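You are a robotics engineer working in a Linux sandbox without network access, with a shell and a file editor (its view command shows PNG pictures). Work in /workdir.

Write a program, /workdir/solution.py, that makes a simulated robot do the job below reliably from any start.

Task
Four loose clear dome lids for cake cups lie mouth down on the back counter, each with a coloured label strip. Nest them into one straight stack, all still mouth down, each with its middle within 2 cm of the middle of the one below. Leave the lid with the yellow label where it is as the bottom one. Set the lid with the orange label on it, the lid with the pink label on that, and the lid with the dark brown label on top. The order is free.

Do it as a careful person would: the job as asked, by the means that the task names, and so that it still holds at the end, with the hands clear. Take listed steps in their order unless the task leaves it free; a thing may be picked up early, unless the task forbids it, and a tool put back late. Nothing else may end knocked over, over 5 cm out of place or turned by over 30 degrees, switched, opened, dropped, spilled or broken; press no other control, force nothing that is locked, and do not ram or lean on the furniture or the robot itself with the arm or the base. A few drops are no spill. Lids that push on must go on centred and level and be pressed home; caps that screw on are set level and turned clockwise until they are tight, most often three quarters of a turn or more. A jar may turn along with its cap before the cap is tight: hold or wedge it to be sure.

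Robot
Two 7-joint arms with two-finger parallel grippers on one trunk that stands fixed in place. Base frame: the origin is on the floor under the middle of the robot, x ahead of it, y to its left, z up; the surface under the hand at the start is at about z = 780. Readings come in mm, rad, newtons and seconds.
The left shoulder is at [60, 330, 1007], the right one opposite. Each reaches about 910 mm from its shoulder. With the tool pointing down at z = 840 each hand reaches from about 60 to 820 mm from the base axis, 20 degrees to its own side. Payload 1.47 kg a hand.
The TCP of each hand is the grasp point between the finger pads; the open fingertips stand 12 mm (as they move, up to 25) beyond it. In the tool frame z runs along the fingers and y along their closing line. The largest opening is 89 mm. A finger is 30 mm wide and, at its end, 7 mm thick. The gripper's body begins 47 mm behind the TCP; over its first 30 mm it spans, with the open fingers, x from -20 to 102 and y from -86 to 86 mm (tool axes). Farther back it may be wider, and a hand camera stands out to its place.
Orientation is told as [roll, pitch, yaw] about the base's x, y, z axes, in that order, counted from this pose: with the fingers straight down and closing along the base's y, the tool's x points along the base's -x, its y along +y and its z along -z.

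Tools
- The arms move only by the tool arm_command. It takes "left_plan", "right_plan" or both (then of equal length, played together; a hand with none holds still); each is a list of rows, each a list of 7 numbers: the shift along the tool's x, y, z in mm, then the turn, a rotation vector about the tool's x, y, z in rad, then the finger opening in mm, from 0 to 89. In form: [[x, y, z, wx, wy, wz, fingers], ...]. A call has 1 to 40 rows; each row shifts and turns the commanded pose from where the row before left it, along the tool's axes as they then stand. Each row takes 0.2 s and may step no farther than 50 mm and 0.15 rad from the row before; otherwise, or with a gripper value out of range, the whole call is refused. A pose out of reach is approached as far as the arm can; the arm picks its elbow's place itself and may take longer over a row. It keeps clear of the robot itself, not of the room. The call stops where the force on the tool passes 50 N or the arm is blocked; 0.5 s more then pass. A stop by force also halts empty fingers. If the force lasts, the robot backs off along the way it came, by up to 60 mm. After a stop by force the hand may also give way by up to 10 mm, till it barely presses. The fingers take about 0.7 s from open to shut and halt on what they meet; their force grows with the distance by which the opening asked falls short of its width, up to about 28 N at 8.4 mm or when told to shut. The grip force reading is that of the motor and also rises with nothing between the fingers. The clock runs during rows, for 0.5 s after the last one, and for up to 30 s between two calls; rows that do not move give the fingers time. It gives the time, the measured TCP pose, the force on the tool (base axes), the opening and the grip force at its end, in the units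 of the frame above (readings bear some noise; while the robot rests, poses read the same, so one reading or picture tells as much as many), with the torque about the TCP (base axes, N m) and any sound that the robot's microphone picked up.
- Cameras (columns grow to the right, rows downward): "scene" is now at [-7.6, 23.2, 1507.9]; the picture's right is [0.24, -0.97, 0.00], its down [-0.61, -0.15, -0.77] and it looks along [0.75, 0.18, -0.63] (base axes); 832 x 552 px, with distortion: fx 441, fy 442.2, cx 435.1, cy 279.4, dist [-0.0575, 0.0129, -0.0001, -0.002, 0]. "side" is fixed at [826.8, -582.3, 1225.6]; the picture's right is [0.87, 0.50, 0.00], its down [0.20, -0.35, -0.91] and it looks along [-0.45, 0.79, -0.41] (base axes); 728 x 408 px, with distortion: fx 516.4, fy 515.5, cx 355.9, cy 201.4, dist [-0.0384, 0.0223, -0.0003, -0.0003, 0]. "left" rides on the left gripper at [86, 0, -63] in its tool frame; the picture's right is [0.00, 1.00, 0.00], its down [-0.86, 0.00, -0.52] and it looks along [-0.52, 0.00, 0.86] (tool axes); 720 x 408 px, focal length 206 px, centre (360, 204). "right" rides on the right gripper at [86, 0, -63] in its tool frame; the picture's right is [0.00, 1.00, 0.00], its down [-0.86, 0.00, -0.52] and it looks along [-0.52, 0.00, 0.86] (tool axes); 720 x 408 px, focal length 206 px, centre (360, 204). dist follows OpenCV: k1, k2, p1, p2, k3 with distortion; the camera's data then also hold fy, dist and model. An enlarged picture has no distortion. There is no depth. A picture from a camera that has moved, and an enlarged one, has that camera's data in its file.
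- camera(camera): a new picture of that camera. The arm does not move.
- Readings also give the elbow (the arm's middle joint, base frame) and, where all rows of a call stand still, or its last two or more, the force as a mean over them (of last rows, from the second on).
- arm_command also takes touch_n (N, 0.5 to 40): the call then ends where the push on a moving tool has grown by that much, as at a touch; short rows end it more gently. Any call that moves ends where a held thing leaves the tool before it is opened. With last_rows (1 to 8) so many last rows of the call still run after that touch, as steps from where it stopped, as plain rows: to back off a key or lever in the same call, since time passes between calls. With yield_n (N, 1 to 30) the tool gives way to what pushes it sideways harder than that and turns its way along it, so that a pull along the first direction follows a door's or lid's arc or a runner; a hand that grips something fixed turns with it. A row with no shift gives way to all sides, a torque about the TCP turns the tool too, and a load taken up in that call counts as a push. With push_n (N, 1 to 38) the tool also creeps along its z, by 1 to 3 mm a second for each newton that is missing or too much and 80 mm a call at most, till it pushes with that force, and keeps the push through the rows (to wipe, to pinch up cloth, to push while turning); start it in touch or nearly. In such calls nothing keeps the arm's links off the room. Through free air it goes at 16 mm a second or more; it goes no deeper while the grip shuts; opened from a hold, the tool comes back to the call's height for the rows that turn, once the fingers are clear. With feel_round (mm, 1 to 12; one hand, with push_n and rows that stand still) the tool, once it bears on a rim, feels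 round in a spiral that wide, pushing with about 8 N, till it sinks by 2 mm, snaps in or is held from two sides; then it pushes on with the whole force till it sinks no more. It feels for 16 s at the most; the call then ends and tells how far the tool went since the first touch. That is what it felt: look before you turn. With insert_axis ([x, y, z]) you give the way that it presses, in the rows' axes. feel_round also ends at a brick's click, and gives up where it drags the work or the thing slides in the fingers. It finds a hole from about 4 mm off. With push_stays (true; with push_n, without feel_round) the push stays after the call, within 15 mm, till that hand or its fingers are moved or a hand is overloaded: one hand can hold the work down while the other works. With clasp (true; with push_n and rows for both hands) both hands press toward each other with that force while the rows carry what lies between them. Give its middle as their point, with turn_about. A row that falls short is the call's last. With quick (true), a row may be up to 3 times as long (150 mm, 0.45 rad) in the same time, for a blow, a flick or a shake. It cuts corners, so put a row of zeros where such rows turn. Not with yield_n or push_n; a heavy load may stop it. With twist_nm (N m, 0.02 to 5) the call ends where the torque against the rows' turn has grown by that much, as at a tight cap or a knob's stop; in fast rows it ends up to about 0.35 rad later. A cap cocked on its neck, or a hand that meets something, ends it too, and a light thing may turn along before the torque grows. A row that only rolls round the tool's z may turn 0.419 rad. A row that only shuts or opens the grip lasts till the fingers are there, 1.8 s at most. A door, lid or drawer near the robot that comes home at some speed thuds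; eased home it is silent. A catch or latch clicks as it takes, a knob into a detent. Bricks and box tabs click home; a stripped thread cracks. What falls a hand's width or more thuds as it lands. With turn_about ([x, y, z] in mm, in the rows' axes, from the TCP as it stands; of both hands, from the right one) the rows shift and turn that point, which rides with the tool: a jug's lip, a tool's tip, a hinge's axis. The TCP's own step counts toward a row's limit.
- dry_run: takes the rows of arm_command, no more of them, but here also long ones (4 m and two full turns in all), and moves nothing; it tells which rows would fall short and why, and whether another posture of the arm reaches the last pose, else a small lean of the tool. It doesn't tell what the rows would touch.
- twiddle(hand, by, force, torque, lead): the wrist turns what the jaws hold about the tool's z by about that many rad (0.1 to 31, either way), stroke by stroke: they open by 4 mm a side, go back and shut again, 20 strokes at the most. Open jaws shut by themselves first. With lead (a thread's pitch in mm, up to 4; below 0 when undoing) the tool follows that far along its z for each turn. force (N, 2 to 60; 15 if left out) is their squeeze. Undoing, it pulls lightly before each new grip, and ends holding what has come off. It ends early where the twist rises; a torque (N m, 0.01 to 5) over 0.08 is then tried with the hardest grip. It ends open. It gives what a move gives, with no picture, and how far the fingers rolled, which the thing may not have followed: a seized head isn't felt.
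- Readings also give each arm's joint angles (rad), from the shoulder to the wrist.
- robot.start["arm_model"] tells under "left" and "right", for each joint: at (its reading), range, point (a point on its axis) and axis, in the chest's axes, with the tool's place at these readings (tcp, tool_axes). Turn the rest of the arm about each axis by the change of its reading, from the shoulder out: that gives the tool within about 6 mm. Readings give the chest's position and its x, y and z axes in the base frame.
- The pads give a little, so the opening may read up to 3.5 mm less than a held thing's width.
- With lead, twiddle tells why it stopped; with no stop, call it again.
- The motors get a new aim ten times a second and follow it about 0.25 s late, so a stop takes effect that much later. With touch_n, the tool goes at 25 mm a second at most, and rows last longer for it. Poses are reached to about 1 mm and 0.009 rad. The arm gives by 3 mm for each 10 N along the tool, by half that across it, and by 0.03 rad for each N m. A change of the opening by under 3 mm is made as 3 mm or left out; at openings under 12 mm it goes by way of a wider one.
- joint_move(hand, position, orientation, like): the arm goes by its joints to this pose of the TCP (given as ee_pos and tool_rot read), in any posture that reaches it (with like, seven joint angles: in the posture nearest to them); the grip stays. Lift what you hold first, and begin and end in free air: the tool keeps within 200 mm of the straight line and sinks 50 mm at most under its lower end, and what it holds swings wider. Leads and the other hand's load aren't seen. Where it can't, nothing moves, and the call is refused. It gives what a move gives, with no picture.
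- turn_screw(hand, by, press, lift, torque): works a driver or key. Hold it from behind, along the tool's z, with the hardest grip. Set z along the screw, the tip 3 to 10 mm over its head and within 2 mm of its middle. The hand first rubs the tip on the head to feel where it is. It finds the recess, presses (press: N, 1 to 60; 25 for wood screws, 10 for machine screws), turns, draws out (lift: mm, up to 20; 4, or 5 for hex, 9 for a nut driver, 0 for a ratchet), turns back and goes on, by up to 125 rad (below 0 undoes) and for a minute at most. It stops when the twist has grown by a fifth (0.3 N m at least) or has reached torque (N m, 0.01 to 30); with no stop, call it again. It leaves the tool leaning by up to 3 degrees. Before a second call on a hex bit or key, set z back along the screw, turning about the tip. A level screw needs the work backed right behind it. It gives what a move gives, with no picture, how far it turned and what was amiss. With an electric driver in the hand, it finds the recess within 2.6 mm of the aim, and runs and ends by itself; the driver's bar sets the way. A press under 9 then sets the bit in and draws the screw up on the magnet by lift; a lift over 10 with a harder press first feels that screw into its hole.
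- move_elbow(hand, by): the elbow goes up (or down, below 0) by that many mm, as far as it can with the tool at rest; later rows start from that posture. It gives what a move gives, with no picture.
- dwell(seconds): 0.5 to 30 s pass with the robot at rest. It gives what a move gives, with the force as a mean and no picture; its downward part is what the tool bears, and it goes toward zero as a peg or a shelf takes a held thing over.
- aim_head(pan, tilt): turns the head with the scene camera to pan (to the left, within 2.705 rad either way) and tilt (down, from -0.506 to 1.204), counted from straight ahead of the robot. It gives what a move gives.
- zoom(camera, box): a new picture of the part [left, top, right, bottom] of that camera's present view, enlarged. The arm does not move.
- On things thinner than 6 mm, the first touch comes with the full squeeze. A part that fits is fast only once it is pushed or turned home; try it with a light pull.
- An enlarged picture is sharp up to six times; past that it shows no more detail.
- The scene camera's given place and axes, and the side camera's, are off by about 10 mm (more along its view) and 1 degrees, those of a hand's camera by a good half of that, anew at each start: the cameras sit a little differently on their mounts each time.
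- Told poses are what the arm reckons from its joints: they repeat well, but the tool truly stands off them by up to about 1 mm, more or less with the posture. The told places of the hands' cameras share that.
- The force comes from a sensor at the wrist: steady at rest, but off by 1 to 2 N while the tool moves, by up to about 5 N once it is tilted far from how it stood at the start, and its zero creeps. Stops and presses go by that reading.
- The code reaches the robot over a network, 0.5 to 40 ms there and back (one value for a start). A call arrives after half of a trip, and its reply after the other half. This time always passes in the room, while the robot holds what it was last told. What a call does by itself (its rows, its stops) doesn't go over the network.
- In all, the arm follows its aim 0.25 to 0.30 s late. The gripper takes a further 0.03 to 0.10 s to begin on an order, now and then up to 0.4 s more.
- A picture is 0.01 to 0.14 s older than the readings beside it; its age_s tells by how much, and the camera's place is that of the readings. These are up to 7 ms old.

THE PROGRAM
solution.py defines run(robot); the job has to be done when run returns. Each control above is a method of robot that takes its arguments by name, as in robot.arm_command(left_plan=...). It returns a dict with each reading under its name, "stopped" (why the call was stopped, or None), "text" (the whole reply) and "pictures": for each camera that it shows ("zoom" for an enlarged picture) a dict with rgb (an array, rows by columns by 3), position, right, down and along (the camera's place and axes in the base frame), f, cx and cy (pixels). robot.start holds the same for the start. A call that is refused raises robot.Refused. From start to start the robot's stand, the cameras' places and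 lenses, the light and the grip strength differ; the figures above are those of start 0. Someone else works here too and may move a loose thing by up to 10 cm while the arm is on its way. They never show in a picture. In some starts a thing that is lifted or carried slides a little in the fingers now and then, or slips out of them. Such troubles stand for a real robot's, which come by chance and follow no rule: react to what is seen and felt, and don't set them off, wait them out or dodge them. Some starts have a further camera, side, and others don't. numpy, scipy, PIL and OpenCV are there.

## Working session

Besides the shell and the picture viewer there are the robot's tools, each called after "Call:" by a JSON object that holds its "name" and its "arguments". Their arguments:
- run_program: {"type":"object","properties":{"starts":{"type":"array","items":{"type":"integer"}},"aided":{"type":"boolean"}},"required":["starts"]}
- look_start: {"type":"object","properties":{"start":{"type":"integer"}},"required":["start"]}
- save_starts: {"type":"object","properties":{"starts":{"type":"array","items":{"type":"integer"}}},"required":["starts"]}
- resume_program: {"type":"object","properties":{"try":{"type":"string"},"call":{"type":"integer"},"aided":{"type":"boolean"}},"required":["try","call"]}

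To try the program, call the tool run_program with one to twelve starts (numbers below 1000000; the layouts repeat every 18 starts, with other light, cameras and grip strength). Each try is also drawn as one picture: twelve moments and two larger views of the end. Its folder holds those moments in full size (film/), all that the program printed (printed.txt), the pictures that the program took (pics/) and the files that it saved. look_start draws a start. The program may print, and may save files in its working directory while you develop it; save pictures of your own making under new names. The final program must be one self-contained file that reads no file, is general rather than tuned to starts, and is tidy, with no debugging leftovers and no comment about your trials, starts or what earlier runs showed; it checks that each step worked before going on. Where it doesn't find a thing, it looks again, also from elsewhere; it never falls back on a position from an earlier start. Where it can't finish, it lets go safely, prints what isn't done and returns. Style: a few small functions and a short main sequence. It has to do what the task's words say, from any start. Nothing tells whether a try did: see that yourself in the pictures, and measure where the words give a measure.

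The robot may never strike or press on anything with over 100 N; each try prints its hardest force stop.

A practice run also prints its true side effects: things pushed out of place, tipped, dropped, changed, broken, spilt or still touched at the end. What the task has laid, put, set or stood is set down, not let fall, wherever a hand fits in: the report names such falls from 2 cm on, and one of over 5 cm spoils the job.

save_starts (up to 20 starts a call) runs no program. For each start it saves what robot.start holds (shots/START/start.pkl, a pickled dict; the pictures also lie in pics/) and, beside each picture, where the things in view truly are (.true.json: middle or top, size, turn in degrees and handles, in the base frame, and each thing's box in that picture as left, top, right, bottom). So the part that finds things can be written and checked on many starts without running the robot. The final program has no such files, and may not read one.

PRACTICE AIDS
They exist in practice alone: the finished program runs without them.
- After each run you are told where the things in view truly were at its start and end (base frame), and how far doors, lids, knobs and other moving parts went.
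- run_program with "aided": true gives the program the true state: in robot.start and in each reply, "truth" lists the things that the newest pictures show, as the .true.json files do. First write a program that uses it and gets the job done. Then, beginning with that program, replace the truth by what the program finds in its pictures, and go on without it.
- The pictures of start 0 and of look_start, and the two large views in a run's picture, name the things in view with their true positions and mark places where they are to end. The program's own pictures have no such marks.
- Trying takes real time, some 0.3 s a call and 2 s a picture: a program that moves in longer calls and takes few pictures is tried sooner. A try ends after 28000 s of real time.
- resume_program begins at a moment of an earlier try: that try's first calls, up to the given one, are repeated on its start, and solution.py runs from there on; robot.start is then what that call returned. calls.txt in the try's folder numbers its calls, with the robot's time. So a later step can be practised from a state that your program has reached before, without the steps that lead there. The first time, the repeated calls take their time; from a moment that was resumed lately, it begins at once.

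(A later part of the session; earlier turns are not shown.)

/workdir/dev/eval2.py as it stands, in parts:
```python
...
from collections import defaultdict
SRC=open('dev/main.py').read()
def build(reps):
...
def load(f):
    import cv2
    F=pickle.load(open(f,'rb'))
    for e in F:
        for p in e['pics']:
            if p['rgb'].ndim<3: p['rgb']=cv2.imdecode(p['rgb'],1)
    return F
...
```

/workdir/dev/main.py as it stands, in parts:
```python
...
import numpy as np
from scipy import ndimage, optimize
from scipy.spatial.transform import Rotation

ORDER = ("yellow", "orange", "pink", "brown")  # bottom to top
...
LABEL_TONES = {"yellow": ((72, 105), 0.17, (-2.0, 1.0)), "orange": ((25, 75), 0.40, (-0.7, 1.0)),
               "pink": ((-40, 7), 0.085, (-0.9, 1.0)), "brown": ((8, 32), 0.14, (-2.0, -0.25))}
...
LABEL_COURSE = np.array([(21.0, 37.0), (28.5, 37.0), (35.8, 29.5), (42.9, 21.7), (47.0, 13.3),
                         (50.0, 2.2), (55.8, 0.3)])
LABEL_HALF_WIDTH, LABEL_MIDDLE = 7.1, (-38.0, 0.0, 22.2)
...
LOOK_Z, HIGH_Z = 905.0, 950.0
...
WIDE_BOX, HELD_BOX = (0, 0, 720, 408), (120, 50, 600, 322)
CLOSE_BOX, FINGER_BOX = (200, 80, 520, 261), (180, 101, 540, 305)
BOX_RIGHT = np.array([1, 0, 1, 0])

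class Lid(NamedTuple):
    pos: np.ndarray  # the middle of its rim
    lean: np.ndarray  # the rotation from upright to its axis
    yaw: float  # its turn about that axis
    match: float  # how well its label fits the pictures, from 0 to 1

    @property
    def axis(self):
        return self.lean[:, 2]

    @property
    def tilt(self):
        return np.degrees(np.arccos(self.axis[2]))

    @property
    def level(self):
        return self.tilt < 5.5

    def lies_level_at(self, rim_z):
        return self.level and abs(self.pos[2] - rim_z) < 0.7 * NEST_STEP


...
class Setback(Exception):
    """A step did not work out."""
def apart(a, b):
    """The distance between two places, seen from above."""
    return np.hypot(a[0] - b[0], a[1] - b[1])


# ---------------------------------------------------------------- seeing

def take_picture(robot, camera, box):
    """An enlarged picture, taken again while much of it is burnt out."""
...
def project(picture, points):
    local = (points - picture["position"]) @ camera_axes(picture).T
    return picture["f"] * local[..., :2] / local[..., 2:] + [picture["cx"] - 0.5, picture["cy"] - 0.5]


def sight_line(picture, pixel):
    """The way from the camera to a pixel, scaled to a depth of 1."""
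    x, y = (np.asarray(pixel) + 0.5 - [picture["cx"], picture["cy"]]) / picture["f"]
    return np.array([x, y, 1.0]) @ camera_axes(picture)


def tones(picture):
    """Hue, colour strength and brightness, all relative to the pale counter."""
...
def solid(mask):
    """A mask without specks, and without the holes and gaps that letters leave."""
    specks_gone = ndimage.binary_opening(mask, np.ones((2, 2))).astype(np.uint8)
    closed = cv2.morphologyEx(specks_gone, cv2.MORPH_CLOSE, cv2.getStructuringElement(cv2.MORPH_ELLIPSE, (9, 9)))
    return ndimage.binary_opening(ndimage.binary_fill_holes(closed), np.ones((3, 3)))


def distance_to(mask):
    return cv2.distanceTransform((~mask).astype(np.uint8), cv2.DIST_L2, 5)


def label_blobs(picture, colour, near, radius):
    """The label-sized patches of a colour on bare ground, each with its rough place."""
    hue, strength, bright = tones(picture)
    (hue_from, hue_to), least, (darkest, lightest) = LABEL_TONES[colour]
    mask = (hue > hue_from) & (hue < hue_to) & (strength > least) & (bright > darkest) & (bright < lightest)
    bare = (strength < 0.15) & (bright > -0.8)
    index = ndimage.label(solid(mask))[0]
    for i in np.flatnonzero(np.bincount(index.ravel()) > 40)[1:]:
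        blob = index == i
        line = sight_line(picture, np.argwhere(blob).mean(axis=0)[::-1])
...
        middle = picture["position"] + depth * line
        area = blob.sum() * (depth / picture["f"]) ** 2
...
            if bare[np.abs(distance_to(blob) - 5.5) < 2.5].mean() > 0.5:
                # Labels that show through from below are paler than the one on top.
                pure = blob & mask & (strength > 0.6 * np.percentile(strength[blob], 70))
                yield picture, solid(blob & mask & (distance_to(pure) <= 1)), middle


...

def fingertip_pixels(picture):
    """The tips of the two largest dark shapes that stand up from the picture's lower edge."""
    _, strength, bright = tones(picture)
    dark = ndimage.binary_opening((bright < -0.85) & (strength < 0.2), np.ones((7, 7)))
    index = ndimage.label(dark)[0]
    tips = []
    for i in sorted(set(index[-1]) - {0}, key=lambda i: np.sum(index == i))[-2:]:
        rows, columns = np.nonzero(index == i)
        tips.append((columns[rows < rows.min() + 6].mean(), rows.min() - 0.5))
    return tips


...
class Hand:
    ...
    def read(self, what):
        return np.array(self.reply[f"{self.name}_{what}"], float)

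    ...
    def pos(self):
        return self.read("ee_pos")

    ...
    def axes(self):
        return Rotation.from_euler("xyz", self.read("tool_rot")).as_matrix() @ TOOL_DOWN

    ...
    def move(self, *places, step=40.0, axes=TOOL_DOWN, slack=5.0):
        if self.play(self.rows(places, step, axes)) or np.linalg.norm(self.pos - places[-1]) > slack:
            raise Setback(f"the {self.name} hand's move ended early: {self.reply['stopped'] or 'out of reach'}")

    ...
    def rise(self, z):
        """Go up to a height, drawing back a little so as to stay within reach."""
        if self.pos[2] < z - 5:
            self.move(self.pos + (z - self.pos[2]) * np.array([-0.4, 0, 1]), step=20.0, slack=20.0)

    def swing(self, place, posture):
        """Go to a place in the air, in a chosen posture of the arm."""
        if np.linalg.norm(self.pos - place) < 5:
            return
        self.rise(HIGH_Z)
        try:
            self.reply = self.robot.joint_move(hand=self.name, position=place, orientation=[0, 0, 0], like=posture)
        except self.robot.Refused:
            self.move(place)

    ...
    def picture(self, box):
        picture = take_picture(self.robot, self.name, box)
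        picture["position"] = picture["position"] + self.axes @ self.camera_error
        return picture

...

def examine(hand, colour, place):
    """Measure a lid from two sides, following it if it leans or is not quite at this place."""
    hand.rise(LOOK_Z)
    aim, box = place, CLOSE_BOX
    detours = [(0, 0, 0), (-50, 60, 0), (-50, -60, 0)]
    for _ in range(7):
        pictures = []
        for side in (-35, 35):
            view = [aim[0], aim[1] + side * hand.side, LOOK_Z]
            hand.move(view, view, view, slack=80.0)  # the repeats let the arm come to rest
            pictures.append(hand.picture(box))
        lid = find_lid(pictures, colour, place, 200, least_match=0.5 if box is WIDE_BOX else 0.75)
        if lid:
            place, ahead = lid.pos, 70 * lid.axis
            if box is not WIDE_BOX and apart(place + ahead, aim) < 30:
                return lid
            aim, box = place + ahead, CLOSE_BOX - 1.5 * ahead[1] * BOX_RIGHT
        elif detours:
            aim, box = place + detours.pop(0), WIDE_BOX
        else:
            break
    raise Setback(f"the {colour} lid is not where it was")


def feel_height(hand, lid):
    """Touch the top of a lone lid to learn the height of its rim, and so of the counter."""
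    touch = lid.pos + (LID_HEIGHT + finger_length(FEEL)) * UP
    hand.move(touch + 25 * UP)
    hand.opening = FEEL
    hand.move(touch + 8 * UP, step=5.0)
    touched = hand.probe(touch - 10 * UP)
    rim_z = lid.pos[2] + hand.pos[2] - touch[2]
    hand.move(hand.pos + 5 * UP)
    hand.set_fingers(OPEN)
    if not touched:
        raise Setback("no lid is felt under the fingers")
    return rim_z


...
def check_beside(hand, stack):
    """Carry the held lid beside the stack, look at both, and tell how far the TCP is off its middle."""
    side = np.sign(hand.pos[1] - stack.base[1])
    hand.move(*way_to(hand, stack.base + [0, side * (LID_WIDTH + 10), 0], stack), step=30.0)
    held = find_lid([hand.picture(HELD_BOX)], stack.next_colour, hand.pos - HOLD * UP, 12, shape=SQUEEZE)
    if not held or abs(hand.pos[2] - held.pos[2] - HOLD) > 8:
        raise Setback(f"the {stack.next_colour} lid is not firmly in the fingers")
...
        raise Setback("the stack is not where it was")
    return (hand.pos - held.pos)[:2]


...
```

```bash
cd /workdir && cp dev/main.py dev/main_v4.py && python - <<'E'
s=open('dev/main.py').read()
def rep(a,b):
    global s
    assert s.count(a)==1,a
    s=s.replace(a,b)
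rep('''class Lid(NamedTuple):
''','''class Patch(NamedTuple):
    picture: dict
    mask: np.ndarray  # the pixels that may be a label
    middle: np.ndarray  # its rough place


class Lid(NamedTuple):
''')
a=s.index('def label_blobs('); b=s.index('def fingertip_pixels(')
s=s[:a]+'''def label_patches(picture, colour, near, radius):
    """The label-sized patches of a colour that lie on bare ground around a place."""
    hue, strength, bright = tones(picture)
    (hue_from, hue_to), least, (darkest, lightest) = LABEL_TONES[colour]
    mask = (hue > hue_from) & (hue < hue_to) & (strength > least) & (bright > darkest) & (bright < lightest)
    bare = (strength < 0.15) & (bright > -0.8)
    index = ndimage.label(solid(mask))[0]
    for i in np.flatnonzero(np.bincount(index.ravel()) > 40)[1:]:
        blob = index == i
        line = sight_line(picture, np.argwhere(blob).mean(axis=0)[::-1])
        depth = (near[2] + LABEL_MIDDLE[2] - picture["position"][2]) / line[2]
        middle = picture["position"] + depth * line
        area = blob.sum() * (depth / picture["f"]) ** 2
        if depth > 0 and 100 < area < 2200 and apart(middle, near) < radius + 50:
            if bare[np.abs(distance_to(blob) - 5.5) < 2.5].mean() > 0.5:
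                # Labels that show through from below are paler than the one on top.
                pure = blob & mask & (strength > 0.6 * np.percentile(strength[blob], 70))
                yield Patch(picture, solid(blob & mask & (distance_to(pure) <= 1)), middle)


def triangulate(patches):
    """Where the sight lines to two patches meet."""
    eyes = np.array([patch.picture["position"] for patch in patches])
    lines = [patch.middle for patch in patches] - eyes
    return eyes[0] + lines[0] * np.linalg.norm(eyes[1] - eyes[0]) / np.linalg.norm(lines[1] - lines[0])


def label_points(along, across):
    """Points of the label in the lid's own axes."""
    radius, height = (np.interp(along, range(len(LABEL_COURSE)), v) for v in LABEL_COURSE.T)
    return np.stack([-radius, LABEL_HALF_WIDTH * np.asarray(across), height], axis=-1)


def label_model(shape):
    """The label's outline and its flat facets, on a lid that is scaled by shape."""
    last = len(LABEL_COURSE) - 1
    outline = label_points(np.r_[np.tile(np.linspace(0.2, last - 0.2, 20), 2), [0] * 7, [last] * 7],
                           np.r_[[-1] * 20, [1] * 20, np.tile(np.linspace(-0.7, 0.7, 7), 2)])
    facets = np.array([label_points([i, i, i + 1, i + 1], [-1, 1, 1, -1]) for i in range(last)])
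    return outline * shape, facets * shape


def label_pixels(patch, points, pose):
    """Where points of a lid show at a pose: its place, its lean about x and y, and its yaw."""
    turn = rotation(pose[3], pose[4], 0) @ rotation(0, 0, pose[5])
    return project(patch.picture, points @ turn.T + pose[:3])


def overlap(patch, facets, pose):
    drawn = np.zeros(patch.mask.shape, np.uint8)
    for corners in label_pixels(patch, facets, pose):
        cv2.fillConvexPoly(drawn, np.round(corners * 16).astype(np.int32), 1, shift=4)
    return np.sum(patch.mask & (drawn > 0)) / np.sum(patch.mask | (drawn > 0))


def fit_label(patches, rim_z, shape):
    """The lid whose label best matches one patch per picture. One picture presumes it level at rim_z."""
    outline, facets = label_model(shape)
    edges = [np.where(p.mask, 0.5 - distance_to(~p.mask), distance_to(p.mask) - 0.5) for p in patches]
    if len(patches) == 1:
        middle, presumption = patches[0].middle, [0.1, 100.0, 100.0]
    else:
        middle, presumption = triangulate(patches), [0.005, 0.3, 0.3]

    def misfit(pose):
        gaps = [ndimage.map_coordinates(edge, label_pixels(p, outline, pose).T[::-1], order=1, mode="nearest")
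                for p, edge in zip(patches, edges)]
        return np.concatenate(gaps + [(pose[2:5] - [rim_z, 0, 0]) * presumption] * 9)

    lids = []
    for yaw in np.arange(8) * np.pi / 4:
        guess = np.r_[middle - rotation(0, 0, yaw) @ LABEL_MIDDLE, 0, 0, yaw]
        pose = least_squares(misfit, guess, loss="soft_l1", x_scale=[1] * 3 + [0.03] * 3, max_nfev=30).x
        match = np.mean([overlap(patch, facets, pose) for patch in patches])
        lids.append(Lid(pose[:3], rotation(pose[3], pose[4], 0), pose[5], match))
    return max(lids, key=lambda lid: lid.match - 0.3 * presumption[0] ** 2 * abs(lid.pos[2] - rim_z))


def find_lid(pictures, colour, near, radius, least_match=0.6, shape=1.0):
    """The lid with this label within radius of near, or None."""
    choices = [list(label_patches(picture, colour, near, radius)) for picture in pictures]
    lids = [fit_label(patches, near[2], shape) for patches in product(*choices)]
    lids = [lid for lid in lids if lid.match > least_match and apart(lid.pos, near) < radius]
    return max(lids, key=lambda lid: lid.match, default=None)


'''+s[b:]
rep('from scipy import ndimage, optimize\n','from scipy import ndimage\nfrom scipy.optimize import least_squares\n')
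rep('''    return np.hypot(a[0] - b[0], a[1] - b[1])
''','''    return np.hypot(a[0] - b[0], a[1] - b[1])


def rotation(x, y, z):
    return cv2.Rodrigues(np.array([x, y, z], float))[0]
''')
rep('''            self.reply = self.robot.joint_move(hand=self.name, position=place, orientation=[0, 0, 0], like=posture)
''','''            self.reply = self.robot.joint_move(hand=self.name, position=place, orientation=[0, 0, 0],
                                               like=posture)
''')
rep('''    if not find_lid([hand.picture(CLOSE_BOX - 160 * side * BOX_RIGHT)], stack.top_colour, stack.top, 18):
''','''    toward_stack = hand.picture(CLOSE_BOX - 160 * side * BOX_RIGHT)
    if not find_lid([toward_stack], stack.top_colour, stack.top, 18):
''')
a=s.index('def examine('); b=s.index('def feel_height(')
s=s[:a]+'''def picture_pair(hand, aim, box):
    """Pictures from either side of a place."""
    pictures = []
    for side in (-35, 35):
        view = [aim[0], aim[1] + side * hand.side, LOOK_Z]
        hand.move(view, view, view, slack=80.0)  # the repeats let the arm come to rest
        pictures.append(hand.picture(box))
    return pictures


def examine(hand, colour, place):
    """Measure a lid from close by, following it if it leans or is not quite at this place."""
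    hand.rise(LOOK_Z)
    aim, box = place, CLOSE_BOX
    detours = [(0, 0, 0), (-50, 60, 0), (-50, -60, 0)]
    for _ in range(7):
        close = box is not WIDE_BOX
        lid = find_lid(picture_pair(hand, aim, box), colour, place, 200, least_match=0.75 if close else 0.5)
        if lid:
            place, ahead = lid.pos, 70 * lid.axis
            if close and apart(place + ahead, aim) < 30:
                return lid
            aim, box = place + ahead, CLOSE_BOX - 1.5 * ahead[1] * BOX_RIGHT
        elif detours:
            aim, box = place + detours.pop(0), WIDE_BOX
        else:
            break
    raise Setback(f"the {colour} lid is not where it was")


'''+s[b:]
open('dev/main.py','w').write(s)
E
cat > /tmp/t3.py <<'E'
import sys,glob,numpy as np; sys.path.insert(0,'dev')
from eval2 import load
import main as M
d=[]
for f in sorted(glob.glob('runs/038*/finds.pkl'))[:5]:
    for e in load(f):
        l=M.find_lid(e['pics'],e['colour'],*e['args'],**e['kw'])
        assert (l is None)==(e['got'] is None)
        if l: d.append(abs(l.pos-e['got'][0]).max())
print(len(d),max(d))
E
python /tmp/t3.py; cp dev/main.py solution.py; python -c "import solution"; awk '{ if (length($0)>112) print FNR": "length($0) }' solution.py; grep -n "print\|open(\|truth" solution.py; sed -n '255,600p' solution.py
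```

```text
120 0.10681968863843849
140: 113
592:            print(f"Setback: {setback}")
598:    print(f"Not nested: {', '.join(left_over)}." if left_over else "Done: the lids are nested.")

    def __init__(self, robot, name):
        self.robot, self.name = robot, name
        self.side = 1 if name == "left" else -1
        self.shoulder = (60, 330 * self.side)
        self.reply = robot.start
        self.opening = OPEN
        self.camera_error = np.zeros(3)  # in the tool's axes

    def read(self, what):
        return np.array(self.reply[f"{self.name}_{what}"], float)

    @property
    def pos(self):
        return self.read("ee_pos")

    @property
    def axes(self):
        return Rotation.from_euler("xyz", self.read("tool_rot")).as_matrix() @ TOOL_DOWN

    def play(self, rows, **options):
        """Run these rows and tell whether they were stopped."""
        for first in range(0, len(rows), 40):
            self.reply = self.robot.arm_command(**{f"{self.name}_plan": rows[first:first + 40]}, **options)
            if self.reply["stopped"]:
                return True
        return False

    def rows(self, places, step, axes):
        """Rows that lead straight from place to place and turn the tool to axes on the first leg."""
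        rows, frame = [], self.axes
        for shift in np.diff([self.pos, *places], axis=0):
            turn = Rotation.from_matrix(frame.T @ axes).as_rotvec()
            count = int(max(np.linalg.norm(shift) / step, np.linalg.norm(turn) / 0.12)) + 1
            for _ in range(count):
                rows.append(np.r_[shift @ frame / count, turn / count, self.opening].tolist())
                frame = frame @ rotation(*turn / count)
        return rows

    def move(self, *places, step=40.0, axes=TOOL_DOWN, slack=5.0):
        if self.play(self.rows(places, step, axes)) or np.linalg.norm(self.pos - places[-1]) > slack:
            raise Setback(f"the {self.name} hand's move ended early: {self.reply['stopped'] or 'out of reach'}")

    def probe(self, place):
        """Go slowly toward a place and tell whether something was touched on the way."""
        return self.play(self.rows([place], 1.5, TOOL_DOWN), touch_n=2.0)

    def holds(self):
        return self.opening == GRIP and self.read("opening") > GRIP + 0.7

    def set_fingers(self, opening):
        self.opening = opening
        for _ in range(2):
            if not self.play([[0, 0, 0, 0, 0, 0, opening]]):
                return

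    def rise(self, z):
        """Go up to a height, drawing back a little so as to stay within reach."""
        if self.pos[2] < z - 5:
            self.move(self.pos + (z - self.pos[2]) * np.array([-0.4, 0, 1]), step=20.0, slack=20.0)

    def swing(self, place, posture):
        """Go to a place in the air, in a chosen posture of the arm."""
        if np.linalg.norm(self.pos - place) < 5:
            return
        self.rise(HIGH_Z)
        try:
            self.reply = self.robot.joint_move(hand=self.name, position=place, orientation=[0, 0, 0],
                                               like=posture)
        except self.robot.Refused:
            self.move(place)

    def park(self):
        self.swing([380, 400 * self.side, 1000], FOLDED)

    def enter(self):
        self.swing([530, 100 * self.side, HIGH_Z], LEANING)

    def picture(self, box):
        picture = take_picture(self.robot, self.name, box)
        picture["position"] = picture["position"] + self.axes @ self.camera_error
        return picture

    def calibrate(self):
        """Find where the hand camera truly sits from where it sees the fingertips."""
        for x, y in ((480, 130), (450, 230), (500, 30), (420, 130)):
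            self.move([x, y * self.side, LOOK_Z])
            picture = self.picture(FINGER_BOX)
            tips = fingertip_pixels(picture)
            if len(tips) == 2 and abs(tips[0][1] - tips[1][1]) < 16:
                opening = self.read("opening")
                lines = np.array([sight_line(picture, tip) for tip in tips])
                depth = (opening + 8.0) / np.linalg.norm(lines[1] - lines[0])
                seen = picture["position"] + depth * lines.mean(axis=0)
                error = [15.0, 0.0, finger_length(opening) - 2.5] - (seen - self.pos) @ self.axes
                if np.linalg.norm(error) < 35:
                    self.camera_error += error
                    return
        raise Setback(f"the {self.name} camera does not show the fingertips clearly")


# ---------------------------------------------------------------- finding lids

def overviews(robot, hands):
    """Pictures of the counter: from the head, then from each hand in several places."""
    for hand in hands:
        hand.park()
    robot.aim_head(pan=0.0, tilt=0.88)
    head = robot.start["pictures"]["scene"]
    size = np.array(head["rgb"].shape[1::-1])
    half = size * min(0.58 * head["f"] / size[0], 0.5)
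    yield take_picture(robot, "scene", np.r_[size / 2 - half, size / 2 + half])
    for hand in hands:
        hand.enter()
        for x, y in ((480, 100), (640, 100), (520, 300)):
            hand.move([x, y * hand.side, HIGH_Z], slack=60.0)
            yield hand.picture(WIDE_BOX)
        hand.park()


def search(robot, hands, colour, rim_z):
    """Roughly where a lid is."""
    for picture in overviews(robot, hands):
        lid = find_lid([picture], colour, np.r_[COUNTER[:2], rim_z], 450)
        if lid:
            return np.r_[lid.pos[:2], rim_z]
    raise Setback(f"the {colour} lid is nowhere to be seen")


def bring_in(hands, *places):
    """Bring the hand that best reaches these places over the counter, and park the other."""
    hand, other = sorted(hands, key=lambda h: max(apart(h.shoulder, place) for place in places))
    other.park()
    hand.enter()
    if not hand.camera_error.any():
        hand.calibrate()
    return hand


def picture_pair(hand, aim, box):
    """Pictures from either side of a place."""
    pictures = []
    for side in (-35, 35):
        view = [aim[0], aim[1] + side * hand.side, LOOK_Z]
        hand.move(view, view, view, slack=80.0)  # the repeats let the arm come to rest
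        pictures.append(hand.picture(box))
    return pictures


def examine(hand, colour, place):
    """Measure a lid from close by, following it if it leans or is not quite at this place."""
    hand.rise(LOOK_Z)
    aim, box = place, CLOSE_BOX
    detours = [(0, 0, 0), (-50, 60, 0), (-50, -60, 0)]
    for _ in range(7):
        close = box is not WIDE_BOX
        lid = find_lid(picture_pair(hand, aim, box), colour, place, 200, least_match=0.75 if close else 0.5)
        if lid:
            place, ahead = lid.pos, 70 * lid.axis
            if close and apart(place + ahead, aim) < 30:
                return lid
            aim, box = place + ahead, CLOSE_BOX - 1.5 * ahead[1] * BOX_RIGHT
        elif detours:
            aim, box = place + detours.pop(0), WIDE_BOX
        else:
            break
    raise Setback(f"the {colour} lid is not where it was")


def feel_height(hand, lid):
    """Touch the top of a lone lid to learn the height of its rim, and so of the counter."""
    touch = lid.pos + (LID_HEIGHT + finger_length(FEEL)) * UP
    hand.move(touch + 25 * UP)
    hand.opening = FEEL
    hand.move(touch + 8 * UP, step=5.0)
    touched = hand.probe(touch - 10 * UP)
    rim_z = lid.pos[2] + hand.pos[2] - touch[2]
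    hand.move(hand.pos + 5 * UP)
    hand.set_fingers(OPEN)
    if not touched:
        raise Setback("no lid is felt under the fingers")
    return rim_z


# ---------------------------------------------------------------- handling lids

def grip(hand, place, axes, opening):
    """From just over a lid, go down round its boss and slowly close the fingers."""
    hand.move(place, step=5.0, axes=axes)
    hand.play([[0, 0, 0, 0, 0, 0, width] for width in range(71, int(opening), -3)])
    hand.set_fingers(opening)


def way_to(hand, place, stack):
    """Two corners of a way for the held lid to a place, just high enough to clear what lies between."""
    crosses = min(apart(point, stack.base) for point in np.linspace(hand.pos, place, 30)) < LID_WIDTH
    z = (stack.top if crosses else stack.base)[2] + LID_HEIGHT + 8 + HOLD
    return np.r_[hand.pos[:2], z], np.r_[place[:2], z]


def set_down(hand, spot, stack):
    """Put what the hand still holds on a free spot of the counter, and open the hand."""
    place = np.r_[spot[:2], stack.base[2] + HOLD]
    for _ in range(3):
        with suppress(Setback):
            if hand.holds():
                hand.move(*way_to(hand, place, stack), step=30.0)
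                hand.move(place + 10 * UP, step=15.0)
                hand.probe(place - 3 * UP)
                hand.set_fingers(LOOSE)
            break
    hand.set_fingers(OPEN)


def check_beside(hand, stack):
    """Carry the held lid beside the stack, look at both, and tell how far the TCP is off its middle."""
    side = np.sign(hand.pos[1] - stack.base[1])
    hand.move(*way_to(hand, stack.base + [0, side * (LID_WIDTH + 10), 0], stack), step=30.0)
    held = find_lid([hand.picture(HELD_BOX)], stack.next_colour, hand.pos - HOLD * UP, 12, shape=SQUEEZE)
    if not held or abs(hand.pos[2] - held.pos[2] - HOLD) > 8:
        raise Setback(f"the {stack.next_colour} lid is not firmly in the fingers")
    toward_stack = hand.picture(CLOSE_BOX - 160 * side * BOX_RIGHT)
    if not find_lid([toward_stack], stack.top_colour, stack.top, 18):
        raise Setback("the stack is not where it was")
    return (hand.pos - held.pos)[:2]


def set_on(hand, stack):
    """Lower the held lid onto the stack and let go."""
    seat = stack.seat + np.r_[check_beside(hand, stack), HOLD]
    rise, over = way_to(hand, seat, stack)
    hand.move(rise, over, over, seat + 25 * UP, step=35.0)
    hand.probe(seat + 15 * UP)
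    if hand.pos[2] > seat[2] + 18:
        raise Setback(f"the {stack.next_colour} lid does not go down freely")
    hand.set_fingers(LOOSE)  # squeezed hard, a lid is too narrow to go over the one below
    hand.probe(seat + 8 * UP)
    hand.set_fingers(OPEN)


def lift_off(hand, lid):
    """Take a leaning lid, lightly until it is clear of what it leans on."""
    place, axes = lid.pos + HOLD * lid.axis, lid.lean @ TOOL_DOWN
    hand.move(place + 15 * lid.axis + 40 * UP, place + 15 * lid.axis, axes=axes)
    for depth in (0, 3, 6):
        grip(hand, place - depth * lid.axis, axes, LOOSE)
        if hand.read("grip_force") > 1.0:
            break
        hand.set_fingers(OPEN)
    hand.move(place + 18 * lid.axis, step=6.0, axes=axes)
    hand.set_fingers(GRIP)


def straighten(hand, lid, seat_z):
    """Stroke down the raised edge of a slightly cocked lid's boss, without pressing on the stack."""
    sin = np.hypot(*lid.axis[:2])
    uphill = np.r_[-lid.axis[:2] / sin, 0]
    raised = 2.3 + BOSS_RADIUS * sin
    edge = lid.pos + LID_HEIGHT * lid.axis + (BOSS_RADIUS - 7) * uphill
    edge[2] = seat_z + LID_HEIGHT + raised + finger_length(SHUT)
    down = 3 * uphill - UP
    hand.set_fingers(SHUT)
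    hand.move(edge - 2.5 * down + 10 * UP, step=20.0)
    hand.probe(edge - 2.5 * down)
    hand.probe(edge + (raised - 0.5) * down)
    hand.rise(LOOK_Z)
    hand.set_fingers(OPEN)


# ---------------------------------------------------------------- the job

def check_stack(robot, hands, hand, stack):
    """The stack's top lid as it lies now. One that has come unseated is to be nested again."""
    try:
        top = examine(hand, stack.top_colour, stack.top)
    except Setback:
        place = search(robot, hands, stack.top_colour, stack.top[2])
        hand.enter()
        top = examine(hand, stack.top_colour, place)
    if stack.count > 1 and not top.lies_level_at(stack.top[2]):
        stack.count -= 1
        raise Setback(f"the {stack.next_colour} lid has come unseated")
    stack.base[:2] = top.pos[:2]
    return top


def transfer(robot, hands, hand, lid, stack):
    """Take a lid from the counter to the stack, turning it like the lid below."""
    colour = stack.next_colour
    top = check_stack(robot, hands, hand, stack)
    if stack.bears(lid):
        raise Setback(f"it is unclear how the {colour} lid lies on the stack")
    lid = examine(hand, colour, lid.pos)
    rim_z = feel_height(hand, lid)
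    turn = np.clip((lid.yaw - top.yaw + np.pi) % (2 * np.pi) - np.pi, -0.6, 0.6)
    grip(hand, np.r_[lid.pos[:2], rim_z + HOLD - 1.5], rotation(0, 0, turn) @ TOOL_DOWN, GRIP)
    if not hand.holds():
        raise Setback(f"the fingers missed the {colour} lid")
    stack.base[2] = rim_z
    set_on(hand, stack)


def nest(robot, hands, stack, spots):
    """Work on the next lid until it is seen nested. spots keeps where each lid first lay."""
    colour = stack.next_colour
    place = search(robot, hands, colour, stack.base[2])
    hand = bring_in(hands, place, stack.base, spots.get(colour, place))
    for _ in range(6):
        lid = examine(hand, colour, place)
        if stack.bears(lid) and lid.lies_level_at(stack.seat[2]):
            stack.base[:2], stack.count = lid.pos[:2], stack.count + 1
            return
        spot = spots.setdefault(colour, lid.pos)
        try:
            if lid.level:
                transfer(robot, hands, hand, lid, stack)
                place = stack.seat
            elif lid.tilt < 15 and apart(lid.pos, stack.base) < 20:
                straighten(hand, lid, stack.seat[2])
                place = lid.pos
            else:
                lift_off(hand, lid)
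                place = spot if hand.holds() else lid.pos
        finally:
            set_down(hand, spot, stack)
    raise Setback(f"the {colour} lid does not settle on the stack")


def run(robot):
    hands = [Hand(robot, "left"), Hand(robot, "right")]
    stack, spots, setbacks = Stack(), {}, 0
    while stack.count < len(ORDER) and setbacks < 12:
        try:
            if stack.base is None:
                stack.base = search(robot, hands, ORDER[0], COUNTER[2])
            nest(robot, hands, stack, spots)
        except (Setback, robot.Refused) as setback:
            print(f"Setback: {setback}")
            setbacks += 1
    for hand in hands:
        with suppress(Setback):
            hand.park()
    left_over = ORDER[stack.count:]
    print(f"Not nested: {', '.join(left_over)}." if left_over else "Done: the lids are nested.")
```

```bash
cd /workdir && python - <<'E'
s=open('dev/main.py').read()
a='''    closed = cv2.morphologyEx(specks_gone, cv2.MORPH_CLOSE, cv2.getStructuringElement(cv2.MORPH_ELLIPSE, (9, 9)))
'''
assert a in s
s=s.replace(a,'''    disc = cv2.getStructuringElement(cv2.MORPH_ELLIPSE, (9, 9))
    closed = cv2.morphologyEx(specks_gone, cv2.MORPH_CLOSE, disc)
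''')
open('dev/main.py','w').write(s)
E
cp dev/main.py solution.py && python -c "import solution" && md5sum solution.py
```

```text
31f98cec1aeaf35056b678263ed68e4d  solution.py
```

Call:
{"name": "run_program", "arguments": {"starts": [1008,2017,3026,4035,5044,6053,7062,8071,9080,10089,11098,12107]}}

```text
start 1008: the program ran to its end; ended at 141 s after 125 calls; force stops 0; side effects: none; picture: runs/039_start1008/film.png
truly, at the start (base frame, mm): carrot dome lid middle [538.0, 284.0, 798.0], turned -88.0 degrees; confetti dome lid middle [546.0, 84.0, 798.0], turned -88.0 degrees; strawberries and cream dome lid middle [553.0, -116.0, 798.0], turned -88.0 degrees; smores dome lid middle [692.0, 190.0, 798.0], turned -88.0 degrees
truly, at the end (base frame, mm): carrot dome lid middle [546.0, 84.0, 812.0], turned -88.0 degrees; confetti dome lid middle [546.0, 84.0, 798.0], turned -88.0 degrees; strawberries and cream dome lid middle [546.0, 84.0, 825.0], turned -88.0 degrees; smores dome lid middle [546.0, 84.0, 839.0], turned -88.0 degrees; top back counter drawer middle [624.0, 418.0, 674.0], slid to 0.0 (shut 0.0, open 475.0); teacher gift box middle [766.0, -489.0, 842.0], turned -88.0 degrees
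truly, parts that move: top back counter drawer slides from 0 (shut) to 475 (open) mm: 0 at the start, 0 to 0 on the way, 0 at the end; upper middle back counter drawer slides from 0 (shut) to 475 (open) mm: 0 at the start, 0 to 0 on the way, 0 at the end; lower middle back counter drawer slides from 0 (shut) to 475 (open) mm: 0 at the start, 0 to 0 on the way, 0 at the end; left gift cupboard door turns from 0 (shut) to 94 (open) degrees: 0 at the start, 0 to 0 on the way, 0 at the end
Done: the lids are nested.

start 2017: the program ran to its end; ended at 170 s after 153 calls; force stops 0; side effects: none; picture: runs/039_start2017/film.png
truly, at the start (base frame, mm): carrot dome lid middle [477.0, 222.0, 798.0], turned -85.0 degrees; confetti dome lid middle [492.0, 23.0, 798.0], turned -85.0 degrees; strawberries and cream dome lid middle [508.0, -176.0, 798.0], turned -85.0 degrees; smores dome lid middle [634.0, 134.0, 798.0], turned -85.0 degrees; top back counter drawer middle [556.0, 360.0, 674.0], slid to 0.0 (shut 0.0, open 475.0); dotted jumbo gift mug middle [826.0, 240.0, 948.0], turned -120.0 degrees; dotted jumbo gift mug middle [828.0, 405.0, 948.0], turned -70.0 degrees
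truly, at the end (base frame, mm): carrot dome lid middle [493.0, 23.0, 812.0], turned -85.0 degrees; confetti dome lid middle [493.0, 23.0, 798.0], turned -85.0 degrees; strawberries and cream dome lid middle [493.0, 23.0, 825.0], turned -85.0 degrees; smores dome lid middle [493.0, 23.0, 839.0], turned -85.0 degrees; top back counter drawer middle [556.0, 360.0, 674.0], slid to 0.0 (shut 0.0, open 475.0); teacher gift box middle [738.0, -541.0, 842.0], turned -85.0 degrees; wide gift box middle [534.0, 773.0, 945.0], turned -81.0 degrees; dotted jumbo gift mug middle [828.0, 405.0, 948.0], turned -70.0 degrees
truly, parts that move: top back counter drawer slides from 0 (shut) to 475 (open) mm: 0 at the start, 0 to 0 on the way, 0 at the end; upper middle back counter drawer slides from 0 (shut) to 475 (open) mm: 0 at the start, 0 to 0 on the way, 0 at the end; lower middle back counter drawer slides from 0 (shut) to 475 (open) mm: 0 at the start, 0 to 0 on the way, 0 at the end; left gift cupboard door turns from 0 (shut) to 94 (open) degrees: 0 at the start, 0 to 0 on the way, 0 at the end
Setback: the right hand's move ended early: stopped in row 5 (right hand): the held thing left the tool; the commanded pose is now the measured one
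Done: the lids are nested.

start 3026: the program ran to its end; ended at 139 s after 143 calls; force stops 0; side effects: none; picture: runs/039_start3026/film.png
truly, at the start (base frame, mm): carrot dome lid middle [506.0, 225.0, 798.0], turned -87.0 degrees; confetti dome lid middle [516.0, 26.0, 798.0], turned -87.0 degrees; strawberries and cream dome lid middle [525.0, -174.0, 798.0], turned -87.0 degrees; smores dome lid middle [661.0, 133.0, 798.0], turned -87.0 degrees; dotted jumbo gift mug middle [855.0, 232.0, 948.0], turned -122.0 degrees
truly, at the end (base frame, mm): carrot dome lid middle [516.0, 26.0, 812.0], turned -87.0 degrees; confetti dome lid middle [516.0, 26.0, 798.0], turned -87.0 degrees; strawberries and cream dome lid middle [516.0, 26.0, 825.0], turned -87.0 degrees; smores dome lid middle [516.0, 26.0, 839.0], turned -87.0 degrees; top back counter drawer middle [590.0, 360.0, 674.0], slid to 0.0 (shut 0.0, open 475.0); teacher gift box middle [744.0, -545.0, 842.0], turned -87.0 degrees; wide gift box middle [579.0, 774.0, 945.0], turned -83.0 degrees
truly, parts that move: top back counter drawer slides from 0 (shut) to 475 (open) mm: 0 at the start, 0 to 0 on the way, 0 at the end; upper middle back counter drawer slides from 0 (shut) to 475 (open) mm: 0 at the start, 0 to 0 on the way, 0 at the end; lower middle back counter drawer slides from 0 (shut) to 475 (open) mm: 0 at the start, 0 to 0 on the way, 0 at the end; left gift cupboard door turns from 0 (shut) to 94 (open) degrees: 0 at the start, 0 to 0 on the way, 0 at the end
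Done: the lids are nested.

start 4035: the program ran to its end; ended at 138 s after 125 calls; force stops 0; side effects: none; picture: runs/039_start4035/film.png
truly, at the start (base frame, mm): carrot dome lid middle [565.0, 259.0, 798.0], turned -91.0 degrees; confetti dome lid middle [563.0, 59.0, 798.0], turned -91.0 degrees; strawberries and cream dome lid middle [561.0, -141.0, 798.0], turned -91.0 degrees; smores dome lid middle [714.0, 157.0, 798.0], turned -91.0 degrees; top back counter drawer middle [656.0, 389.0, 674.0], slid to 0.0 (shut 0.0, open 475.0)
truly, at the end (base frame, mm): carrot dome lid middle [563.0, 59.0, 812.0], turned -90.0 degrees; confetti dome lid middle [563.0, 59.0, 798.0], turned -90.0 degrees; strawberries and cream dome lid middle [563.0, 59.0, 825.0], turned -90.0 degrees; smores dome lid middle [563.0, 59.0, 839.0], turned -90.0 degrees; teacher gift box middle [757.0, -524.0, 842.0], turned -91.0 degrees; top back counter drawer middle [656.0, 389.0, 674.0], slid to 0.0 (shut 0.0, open 475.0)
truly, parts that move: top back counter drawer slides from 0 (shut) to 475 (open) mm: 0 at the start, 0 to 0 on the way, 0 at the end; upper middle back counter drawer slides from 0 (shut) to 475 (open) mm: 0 at the start, 0 to 0 on the way, 0 at the end; lower middle back counter drawer slides from 0 (shut) to 475 (open) mm: 0 at the start, 0 to 0 on the way, 0 at the end; left gift cupboard door turns from 0 (shut) to 94 (open) degrees: 0 at the start, 0 to 0 on the way, 0 at the end
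Done: the lids are nested.

start 5044: the program ran to its end; ended at 141 s after 137 calls; force stops 0; side effects: none; picture: runs/039_start5044/film.png
truly, at the start (base frame, mm): carrot dome lid middle [460.0, 219.0, 798.0], turned -85.0 degrees; confetti dome lid middle [477.0, 20.0, 798.0], turned -85.0 degrees; strawberries and cream dome lid middle [493.0, -180.0, 798.0], turned -85.0 degrees; smores dome lid middle [618.0, 132.0, 798.0], turned -85.0 degrees; top back counter drawer middle [540.0, 357.0, 674.0], slid to 0.0 (shut 0.0, open 475.0); dotted jumbo gift mug middle [809.0, 238.0, 948.0], turned -120.0 degrees; dotted jumbo gift mug middle [867.0, -254.0, 948.0], turned -65.0 degrees
truly, at the end (base frame, mm): carrot dome lid middle [477.0, 19.0, 812.0], turned -86.0 degrees; confetti dome lid middle [477.0, 19.0, 798.0], turned -86.0 degrees; strawberries and cream dome lid middle [477.0, 19.0, 825.0], turned -86.0 degrees; smores dome lid middle [477.0, 19.0, 839.0], turned -86.0 degrees; top back counter drawer middle [540.0, 357.0, 674.0], slid to 0.0 (shut 0.0, open 475.0); teacher gift box middle [723.0, -543.0, 842.0], turned -85.0 degrees; wide gift box middle [515.0, 770.0, 945.0], turned -81.0 degrees; dotted jumbo gift mug middle [811.0, 403.0, 948.0], turned -70.0 degrees
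truly, parts that move: top back counter drawer slides from 0 (shut) to 475 (open) mm: 0 at the start, 0 to 0 on the way, 0 at the end; upper middle back counter drawer slides from 0 (shut) to 475 (open) mm: 0 at the start, 0 to 0 on the way, 0 at the end; lower middle back counter drawer slides from 0 (shut) to 475 (open) mm: 0 at the start, 0 to 0 on the way, 0 at the end; left gift cupboard door turns from 0 (shut) to 94 (open) degrees: 0 at the start, 0 to 0 on the way, 0 at the end
Done: the lids are nested.

start 6053: the program ran to its end; ended at 141 s after 125 calls; force stops 0; side effects: none; picture: runs/039_start6053/film.png
truly, at the start (base frame, mm): carrot dome lid middle [546.0, 216.0, 798.0], turned -90.0 degrees; confetti dome lid middle [544.0, 16.0, 798.0], turned -90.0 degrees; strawberries and cream dome lid middle [543.0, -184.0, 798.0], turned -90.0 degrees; smores dome lid middle [695.0, 116.0, 798.0], turned -90.0 degrees; top back counter drawer middle [637.0, 347.0, 674.0], slid to 0.0 (shut 0.0, open 475.0)
truly, at the end (base frame, mm): carrot dome lid middle [545.0, 17.0, 812.0], turned -90.0 degrees; confetti dome lid middle [545.0, 17.0, 798.0], turned -90.0 degrees; strawberries and cream dome lid middle [545.0, 17.0, 825.0], turned -90.0 degrees; smores dome lid middle [545.0, 17.0, 839.0], turned -90.0 degrees; top back counter drawer middle [637.0, 347.0, 674.0], slid to 0.0 (shut 0.0, open 475.0); teacher gift box middle [741.0, -566.0, 842.0], turned -90.0 degrees
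truly, parts that move: top back counter drawer slides from 0 (shut) to 475 (open) mm: 0 at the start, 0 to 0 on the way, 0 at the end; upper middle back counter drawer slides from 0 (shut) to 475 (open) mm: 0 at the start, 0 to 0 on the way, 0 at the end; lower middle back counter drawer slides from 0 (shut) to 475 (open) mm: 0 at the start, 0 to 0 on the way, 0 at the end; left gift cupboard door turns from 0 (shut) to 94 (open) degrees: 0 at the start, 0 to 0 on the way, 0 at the end
Done: the lids are nested.

start 7062: the program ran to its end; ended at 185 s after 156 calls; force stops 0; side effects: none; picture: runs/039_start7062/film.png
truly, at the start (base frame, mm): carrot dome lid middle [553.0, 274.0, 798.0], turned -88.0 degrees; confetti dome lid middle [559.0, 74.0, 798.0], turned -88.0 degrees; strawberries and cream dome lid middle [565.0, -126.0, 798.0], turned -88.0 degrees; smores dome lid middle [706.0, 179.0, 798.0], turned -88.0 degrees; top back counter drawer middle [639.0, 408.0, 674.0], slid to 0.0 (shut 0.0, open 475.0)
truly, at the end (base frame, mm): carrot dome lid middle [559.0, 73.0, 812.0], turned -88.0 degrees; confetti dome lid middle [559.0, 73.0, 798.0], turned -88.0 degrees; strawberries and cream dome lid middle [559.0, 73.0, 825.0], turned -88.0 degrees; smores dome lid middle [559.0, 73.0, 839.0], turned -88.0 degrees; top back counter drawer middle [639.0, 408.0, 674.0], slid to 0.0 (shut 0.0, open 475.0); teacher gift box middle [777.0, -501.0, 842.0], turned -88.0 degrees
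truly, parts that move: top back counter drawer slides from 0 (shut) to 475 (open) mm: 0 at the start, 0 to 0 on the way, 0 at the end; upper middle back counter drawer slides from 0 (shut) to 475 (open) mm: 0 at the start, 0 to 0 on the way, 0 at the end; lower middle back counter drawer slides from 0 (shut) to 475 (open) mm: 0 at the start, 0 to 0 on the way, 0 at the end; left gift cupboard door turns from 0 (shut) to 94 (open) degrees: 0 at the start, 0 to 0 on the way, 0 at the end
Setback: the right hand's move ended early: out of reach
Done: the lids are nested.

start 8071: the program ran to its end; ended at 139 s after 126 calls; force stops 0; side effects: none; picture: runs/039_start8071/film.png
truly, at the start (base frame, mm): carrot dome lid middle [472.0, 223.0, 798.0], turned -85.0 degrees; confetti dome lid middle [491.0, 23.0, 798.0], turned -85.0 degrees; strawberries and cream dome lid middle [510.0, -176.0, 798.0], turned -85.0 degrees; smores dome lid middle [631.0, 137.0, 798.0], turned -85.0 degrees; dotted jumbo gift mug middle [821.0, 245.0, 948.0], turned -120.0 degrees
truly, at the end (base frame, mm): carrot dome lid middle [491.0, 24.0, 812.0], turned -85.0 degrees; confetti dome lid middle [491.0, 24.0, 798.0], turned -85.0 degrees; strawberries and cream dome lid middle [491.0, 24.0, 825.0], turned -85.0 degrees; smores dome lid middle [491.0, 24.0, 839.0], turned -85.0 degrees; top back counter drawer middle [550.0, 361.0, 674.0], slid to 0.0 (shut 0.0, open 475.0); teacher gift box middle [744.0, -536.0, 842.0], turned -85.0 degrees; wide gift box middle [521.0, 774.0, 945.0], turned -81.0 degrees; dotted jumbo gift mug middle [821.0, 411.0, 948.0], turned -70.0 degrees
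truly, parts that move: top back counter drawer slides from 0 (shut) to 475 (open) mm: 0 at the start, 0 to 0 on the way, 0 at the end; upper middle back counter drawer slides from 0 (shut) to 475 (open) mm: 0 at the start, 0 to 0 on the way, 0 at the end; lower middle back counter drawer slides from 0 (shut) to 475 (open) mm: 0 at the start, 0 to 0 on the way, 0 at the end; left gift cupboard door turns from 0 (shut) to 94 (open) degrees: 0 at the start, 0 to 0 on the way, 0 at the end
Done: the lids are nested.

start 9080: the program ran to its end; ended at 141 s after 125 calls; force stops 0; side effects: none; picture: runs/039_start9080/film.png
truly, at the start (base frame, mm): carrot dome lid middle [492.0, 242.0, 798.0], turned -89.0 degrees; confetti dome lid middle [497.0, 42.0, 798.0], turned -89.0 degrees; strawberries and cream dome lid middle [501.0, -158.0, 798.0], turned -89.0 degrees; smores dome lid middle [645.0, 146.0, 798.0], turned -89.0 degrees; dotted jumbo gift mug middle [870.0, -255.0, 948.0], turned -69.0 degrees
truly, at the end (base frame, mm): carrot dome lid middle [497.0, 43.0, 812.0], turned -89.0 degrees; confetti dome lid middle [497.0, 43.0, 798.0], turned -89.0 degrees; strawberries and cream dome lid middle [497.0, 43.0, 825.0], turned -89.0 degrees; smores dome lid middle [497.0, 43.0, 839.0], turned -89.0 degrees; top back counter drawer middle [580.0, 375.0, 674.0], slid to 0.0 (shut 0.0, open 475.0); teacher gift box middle [709.0, -534.0, 842.0], turned -89.0 degrees
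truly, parts that move: top back counter drawer slides from 0 (shut) to 475 (open) mm: 0 at the start, 0 to 0 on the way, 0 at the end; upper middle back counter drawer slides from 0 (shut) to 475 (open) mm: 0 at the start, 0 to 0 on the way, 0 at the end; lower middle back counter drawer slides from 0 (shut) to 475 (open) mm: 0 at the start, 0 to 0 on the way, 0 at the end; left gift cupboard door turns from 0 (shut) to 94 (open) degrees: 0 at the start, 0 to 0 on the way, 0 at the end
Done: the lids are nested.

start 10089: the program ran to its end; ended at 138 s after 125 calls; force stops 0; side effects: none; picture: runs/039_start10089/film.png
truly, at the start (base frame, mm): carrot dome lid middle [491.0, 185.0, 798.0], turned -90.0 degrees; confetti dome lid middle [490.0, -15.0, 798.0], turned -90.0 degrees; strawberries and cream dome lid middle [489.0, -215.0, 798.0], turned -90.0 degrees; smores dome lid middle [640.0, 84.0, 798.0], turned -90.0 degrees; top back counter drawer middle [582.0, 315.0, 674.0], slid to 0.0 (shut 0.0, open 475.0); dotted jumbo gift mug middle [840.0, 173.0, 948.0], turned -125.0 degrees; dotted jumbo gift mug middle [846.0, -68.0, 948.0], turned -100.0 degrees
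truly, at the end (base frame, mm): carrot dome lid middle [490.0, -14.0, 812.0], turned -90.0 degrees; confetti dome lid middle [490.0, -14.0, 798.0], turned -90.0 degrees; strawberries and cream dome lid middle [490.0, -14.0, 825.0], turned -90.0 degrees; smores dome lid middle [490.0, -14.0, 839.0], turned -90.0 degrees; top back counter drawer middle [582.0, 315.0, 674.0], slid to 0.0 (shut 0.0, open 475.0); teacher gift box middle [687.0, -598.0, 842.0], turned -90.0 degrees; wide gift box middle [593.0, 729.0, 945.0], turned -86.0 degrees
truly, parts that move: top back counter drawer slides from 0 (shut) to 475 (open) mm: 0 at the start, 0 to 0 on the way, 0 at the end; upper middle back counter drawer slides from 0 (shut) to 475 (open) mm: 0 at the start, 0 to 0 on the way, 0 at the end; lower middle back counter drawer slides from 0 (shut) to 475 (open) mm: 0 at the start, 0 to 0 on the way, 0 at the end; left gift cupboard door turns from 0 (shut) to 94 (open) degrees: 0 at the start, 0 to 0 on the way, 0 at the end
Done: the lids are nested.

start 11098: the program ran to its end; ended at 209 s after 179 calls; force stops 0; side effects: none; picture: runs/039_start11098/film.png
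truly, at the start (base frame, mm): carrot dome lid middle [490.0, 282.0, 798.0], turned -85.0 degrees; confetti dome lid middle [507.0, 83.0, 798.0], turned -85.0 degrees; strawberries and cream dome lid middle [525.0, -116.0, 798.0], turned -85.0 degrees; smores dome lid middle [648.0, 196.0, 798.0], turned -85.0 degrees; dotted jumbo gift mug middle [840.0, 468.0, 948.0], turned -70.0 degrees; dotted jumbo gift mug middle [839.0, 302.0, 948.0], turned -120.0 degrees; top back counter drawer middle [569.0, 421.0, 674.0], slid to 0.0 (shut 0.0, open 475.0); dotted jumbo gift mug middle [814.0, 635.0, 948.0], turned -105.0 degrees
truly, at the end (base frame, mm): carrot dome lid middle [507.0, 83.0, 812.0], turned -85.0 degrees; confetti dome lid middle [507.0, 83.0, 798.0], turned -85.0 degrees; strawberries and cream dome lid middle [507.0, 83.0, 825.0], turned -85.0 degrees; smores dome lid middle [507.0, 83.0, 839.0], turned -85.0 degrees; top back counter drawer middle [569.0, 421.0, 674.0], slid to 0.0 (shut 0.0, open 475.0); teacher gift box middle [757.0, -479.0, 842.0], turned -85.0 degrees
truly, parts that move: top back counter drawer slides from 0 (shut) to 475 (open) mm: 0 at the start, 0 to 0 on the way, 0 at the end; upper middle back counter drawer slides from 0 (shut) to 475 (open) mm: 0 at the start, 0 to 0 on the way, 0 at the end; lower middle back counter drawer slides from 0 (shut) to 475 (open) mm: 0 at the start, 0 to 0 on the way, 0 at the end; left gift cupboard door turns from 0 (shut) to 94 (open) degrees: 0 at the start, 0 to 0 on the way, 0 at the end
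Setback: the right hand's move ended early: stopped in row 5 (right hand): the held thing left the tool; the commanded pose is now the measured one
Setback: the left hand's move ended early: stopped in row 5 (left hand): the held thing left the tool; the commanded pose is now the measured one
Done: the lids are nested.

start 12107: the program ran to its end; ended at 147 s after 125 calls; force stops 0; side effects: none; picture: runs/039_start12107/film.png
truly, at the start (base frame, mm): carrot dome lid middle [509.0, 238.0, 798.0], turned -87.0 degrees; confetti dome lid middle [519.0, 38.0, 798.0], turned -87.0 degrees; strawberries and cream dome lid middle [530.0, -161.0, 798.0], turned -87.0 degrees; smores dome lid middle [664.0, 146.0, 798.0], turned -87.0 degrees; dotted jumbo gift mug middle [878.0, 6.0, 948.0], turned -97.0 degrees; dotted jumbo gift mug middle [901.0, -247.0, 948.0], turned -67.0 degrees
truly, at the end (base frame, mm): carrot dome lid middle [520.0, 38.0, 812.0], turned -87.0 degrees; confetti dome lid middle [520.0, 38.0, 798.0], turned -87.0 degrees; strawberries and cream dome lid middle [520.0, 38.0, 825.0], turned -87.0 degrees; smores dome lid middle [517.0, 36.0, 840.0], turned -85.0 degrees; top back counter drawer middle [593.0, 373.0, 674.0], slid to 0.0 (shut 0.0, open 475.0); teacher gift box middle [749.0, -532.0, 842.0], turned -87.0 degrees
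truly, parts that move: top back counter drawer slides from 0 (shut) to 475 (open) mm: 0 at the start, 0 to 0 on the way, 0 at the end; upper middle back counter drawer slides from 0 (shut) to 475 (open) mm: 0 at the start, 0 to 0 on the way, 0 at the end; lower middle back counter drawer slides from 0 (shut) to 475 (open) mm: 0 at the start, 0 to 0 on the way, 0 at the end; left gift cupboard door turns from 0 (shut) to 94 (open) degrees: 0 at the start, 0 to 0 on the way, 0 at the end
Done: the lids are nested.
```

```bash
cd /workdir && sed -n '44,100p' runs/039_start7062/calls.txt | cut -c1-170; ls runs/039_start12107/pics | tail -6; ls runs/039_start12107/film
```

```text
44 53.6 s arm_command
45 55.6 s joint_move
46 56.6 s aim_head
47 56.6 s zoom
48 58.6 s joint_move
49 59.7 s arm_command
50 59.8 s zoom
51 62.0 s arm_command
52 62.0 s zoom
53 63.4 s arm_command
54 63.4 s zoom
55 66.2 s arm_command
56 66.2 s zoom
57 67.5 s arm_command
58 67.6 s zoom
59 69.5 s arm_command
60 69.5 s zoom
61 70.9 s arm_command
62 71.0 s zoom
63 72.1 s arm_command
64 73.5 s arm_command
65 75.7 s arm_command
66 76.5 s arm_command
67 77.7 s arm_command
68 78.8 s arm_command
69 81.9 s arm_command
70 82.9 s arm_command
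71 84.5 s arm_command
72 85.8 s arm_command
73 87.0 s arm_command
74 89.1 s arm_command
75 90.4 s arm_command
76 91.6 s arm_command
77 93.5 s arm_command
78 95.3 s joint_move
79 96.3 s aim_head
80 96.3 s zoom
81 99.0 s joint_move
82 101.2 s arm_command
83 101.2 s zoom
84 102.6 s arm_command
85 102.6 s zoom
86 105.4 s arm_command
87 105.4 s zoom
88 106.8 s arm_command
89 106.8 s zoom
90 108.9 s arm_command
91 108.9 s zoom
92 110.3 s arm_command
93 110.3 s zoom
94 111.5 s arm_command
95 112.8 s arm_command
96 115.2 s arm_command
97 116.0 s arm_command
98 117.1 s arm_command
99 118.3 s arm_command
100 121.4 s arm_command
133_zoom.json
133_zoom.png
143_zoom.json
143_zoom.png
146_zoom.json
146_zoom.png
00_0s.png
01_10s.png
02_23s.png
03_41s.png
04_54s.png
05_67s.png
06_78s.png
07_90s.png
08_101s.png
09_120s.png
10_135s.png
11_147s.png
```

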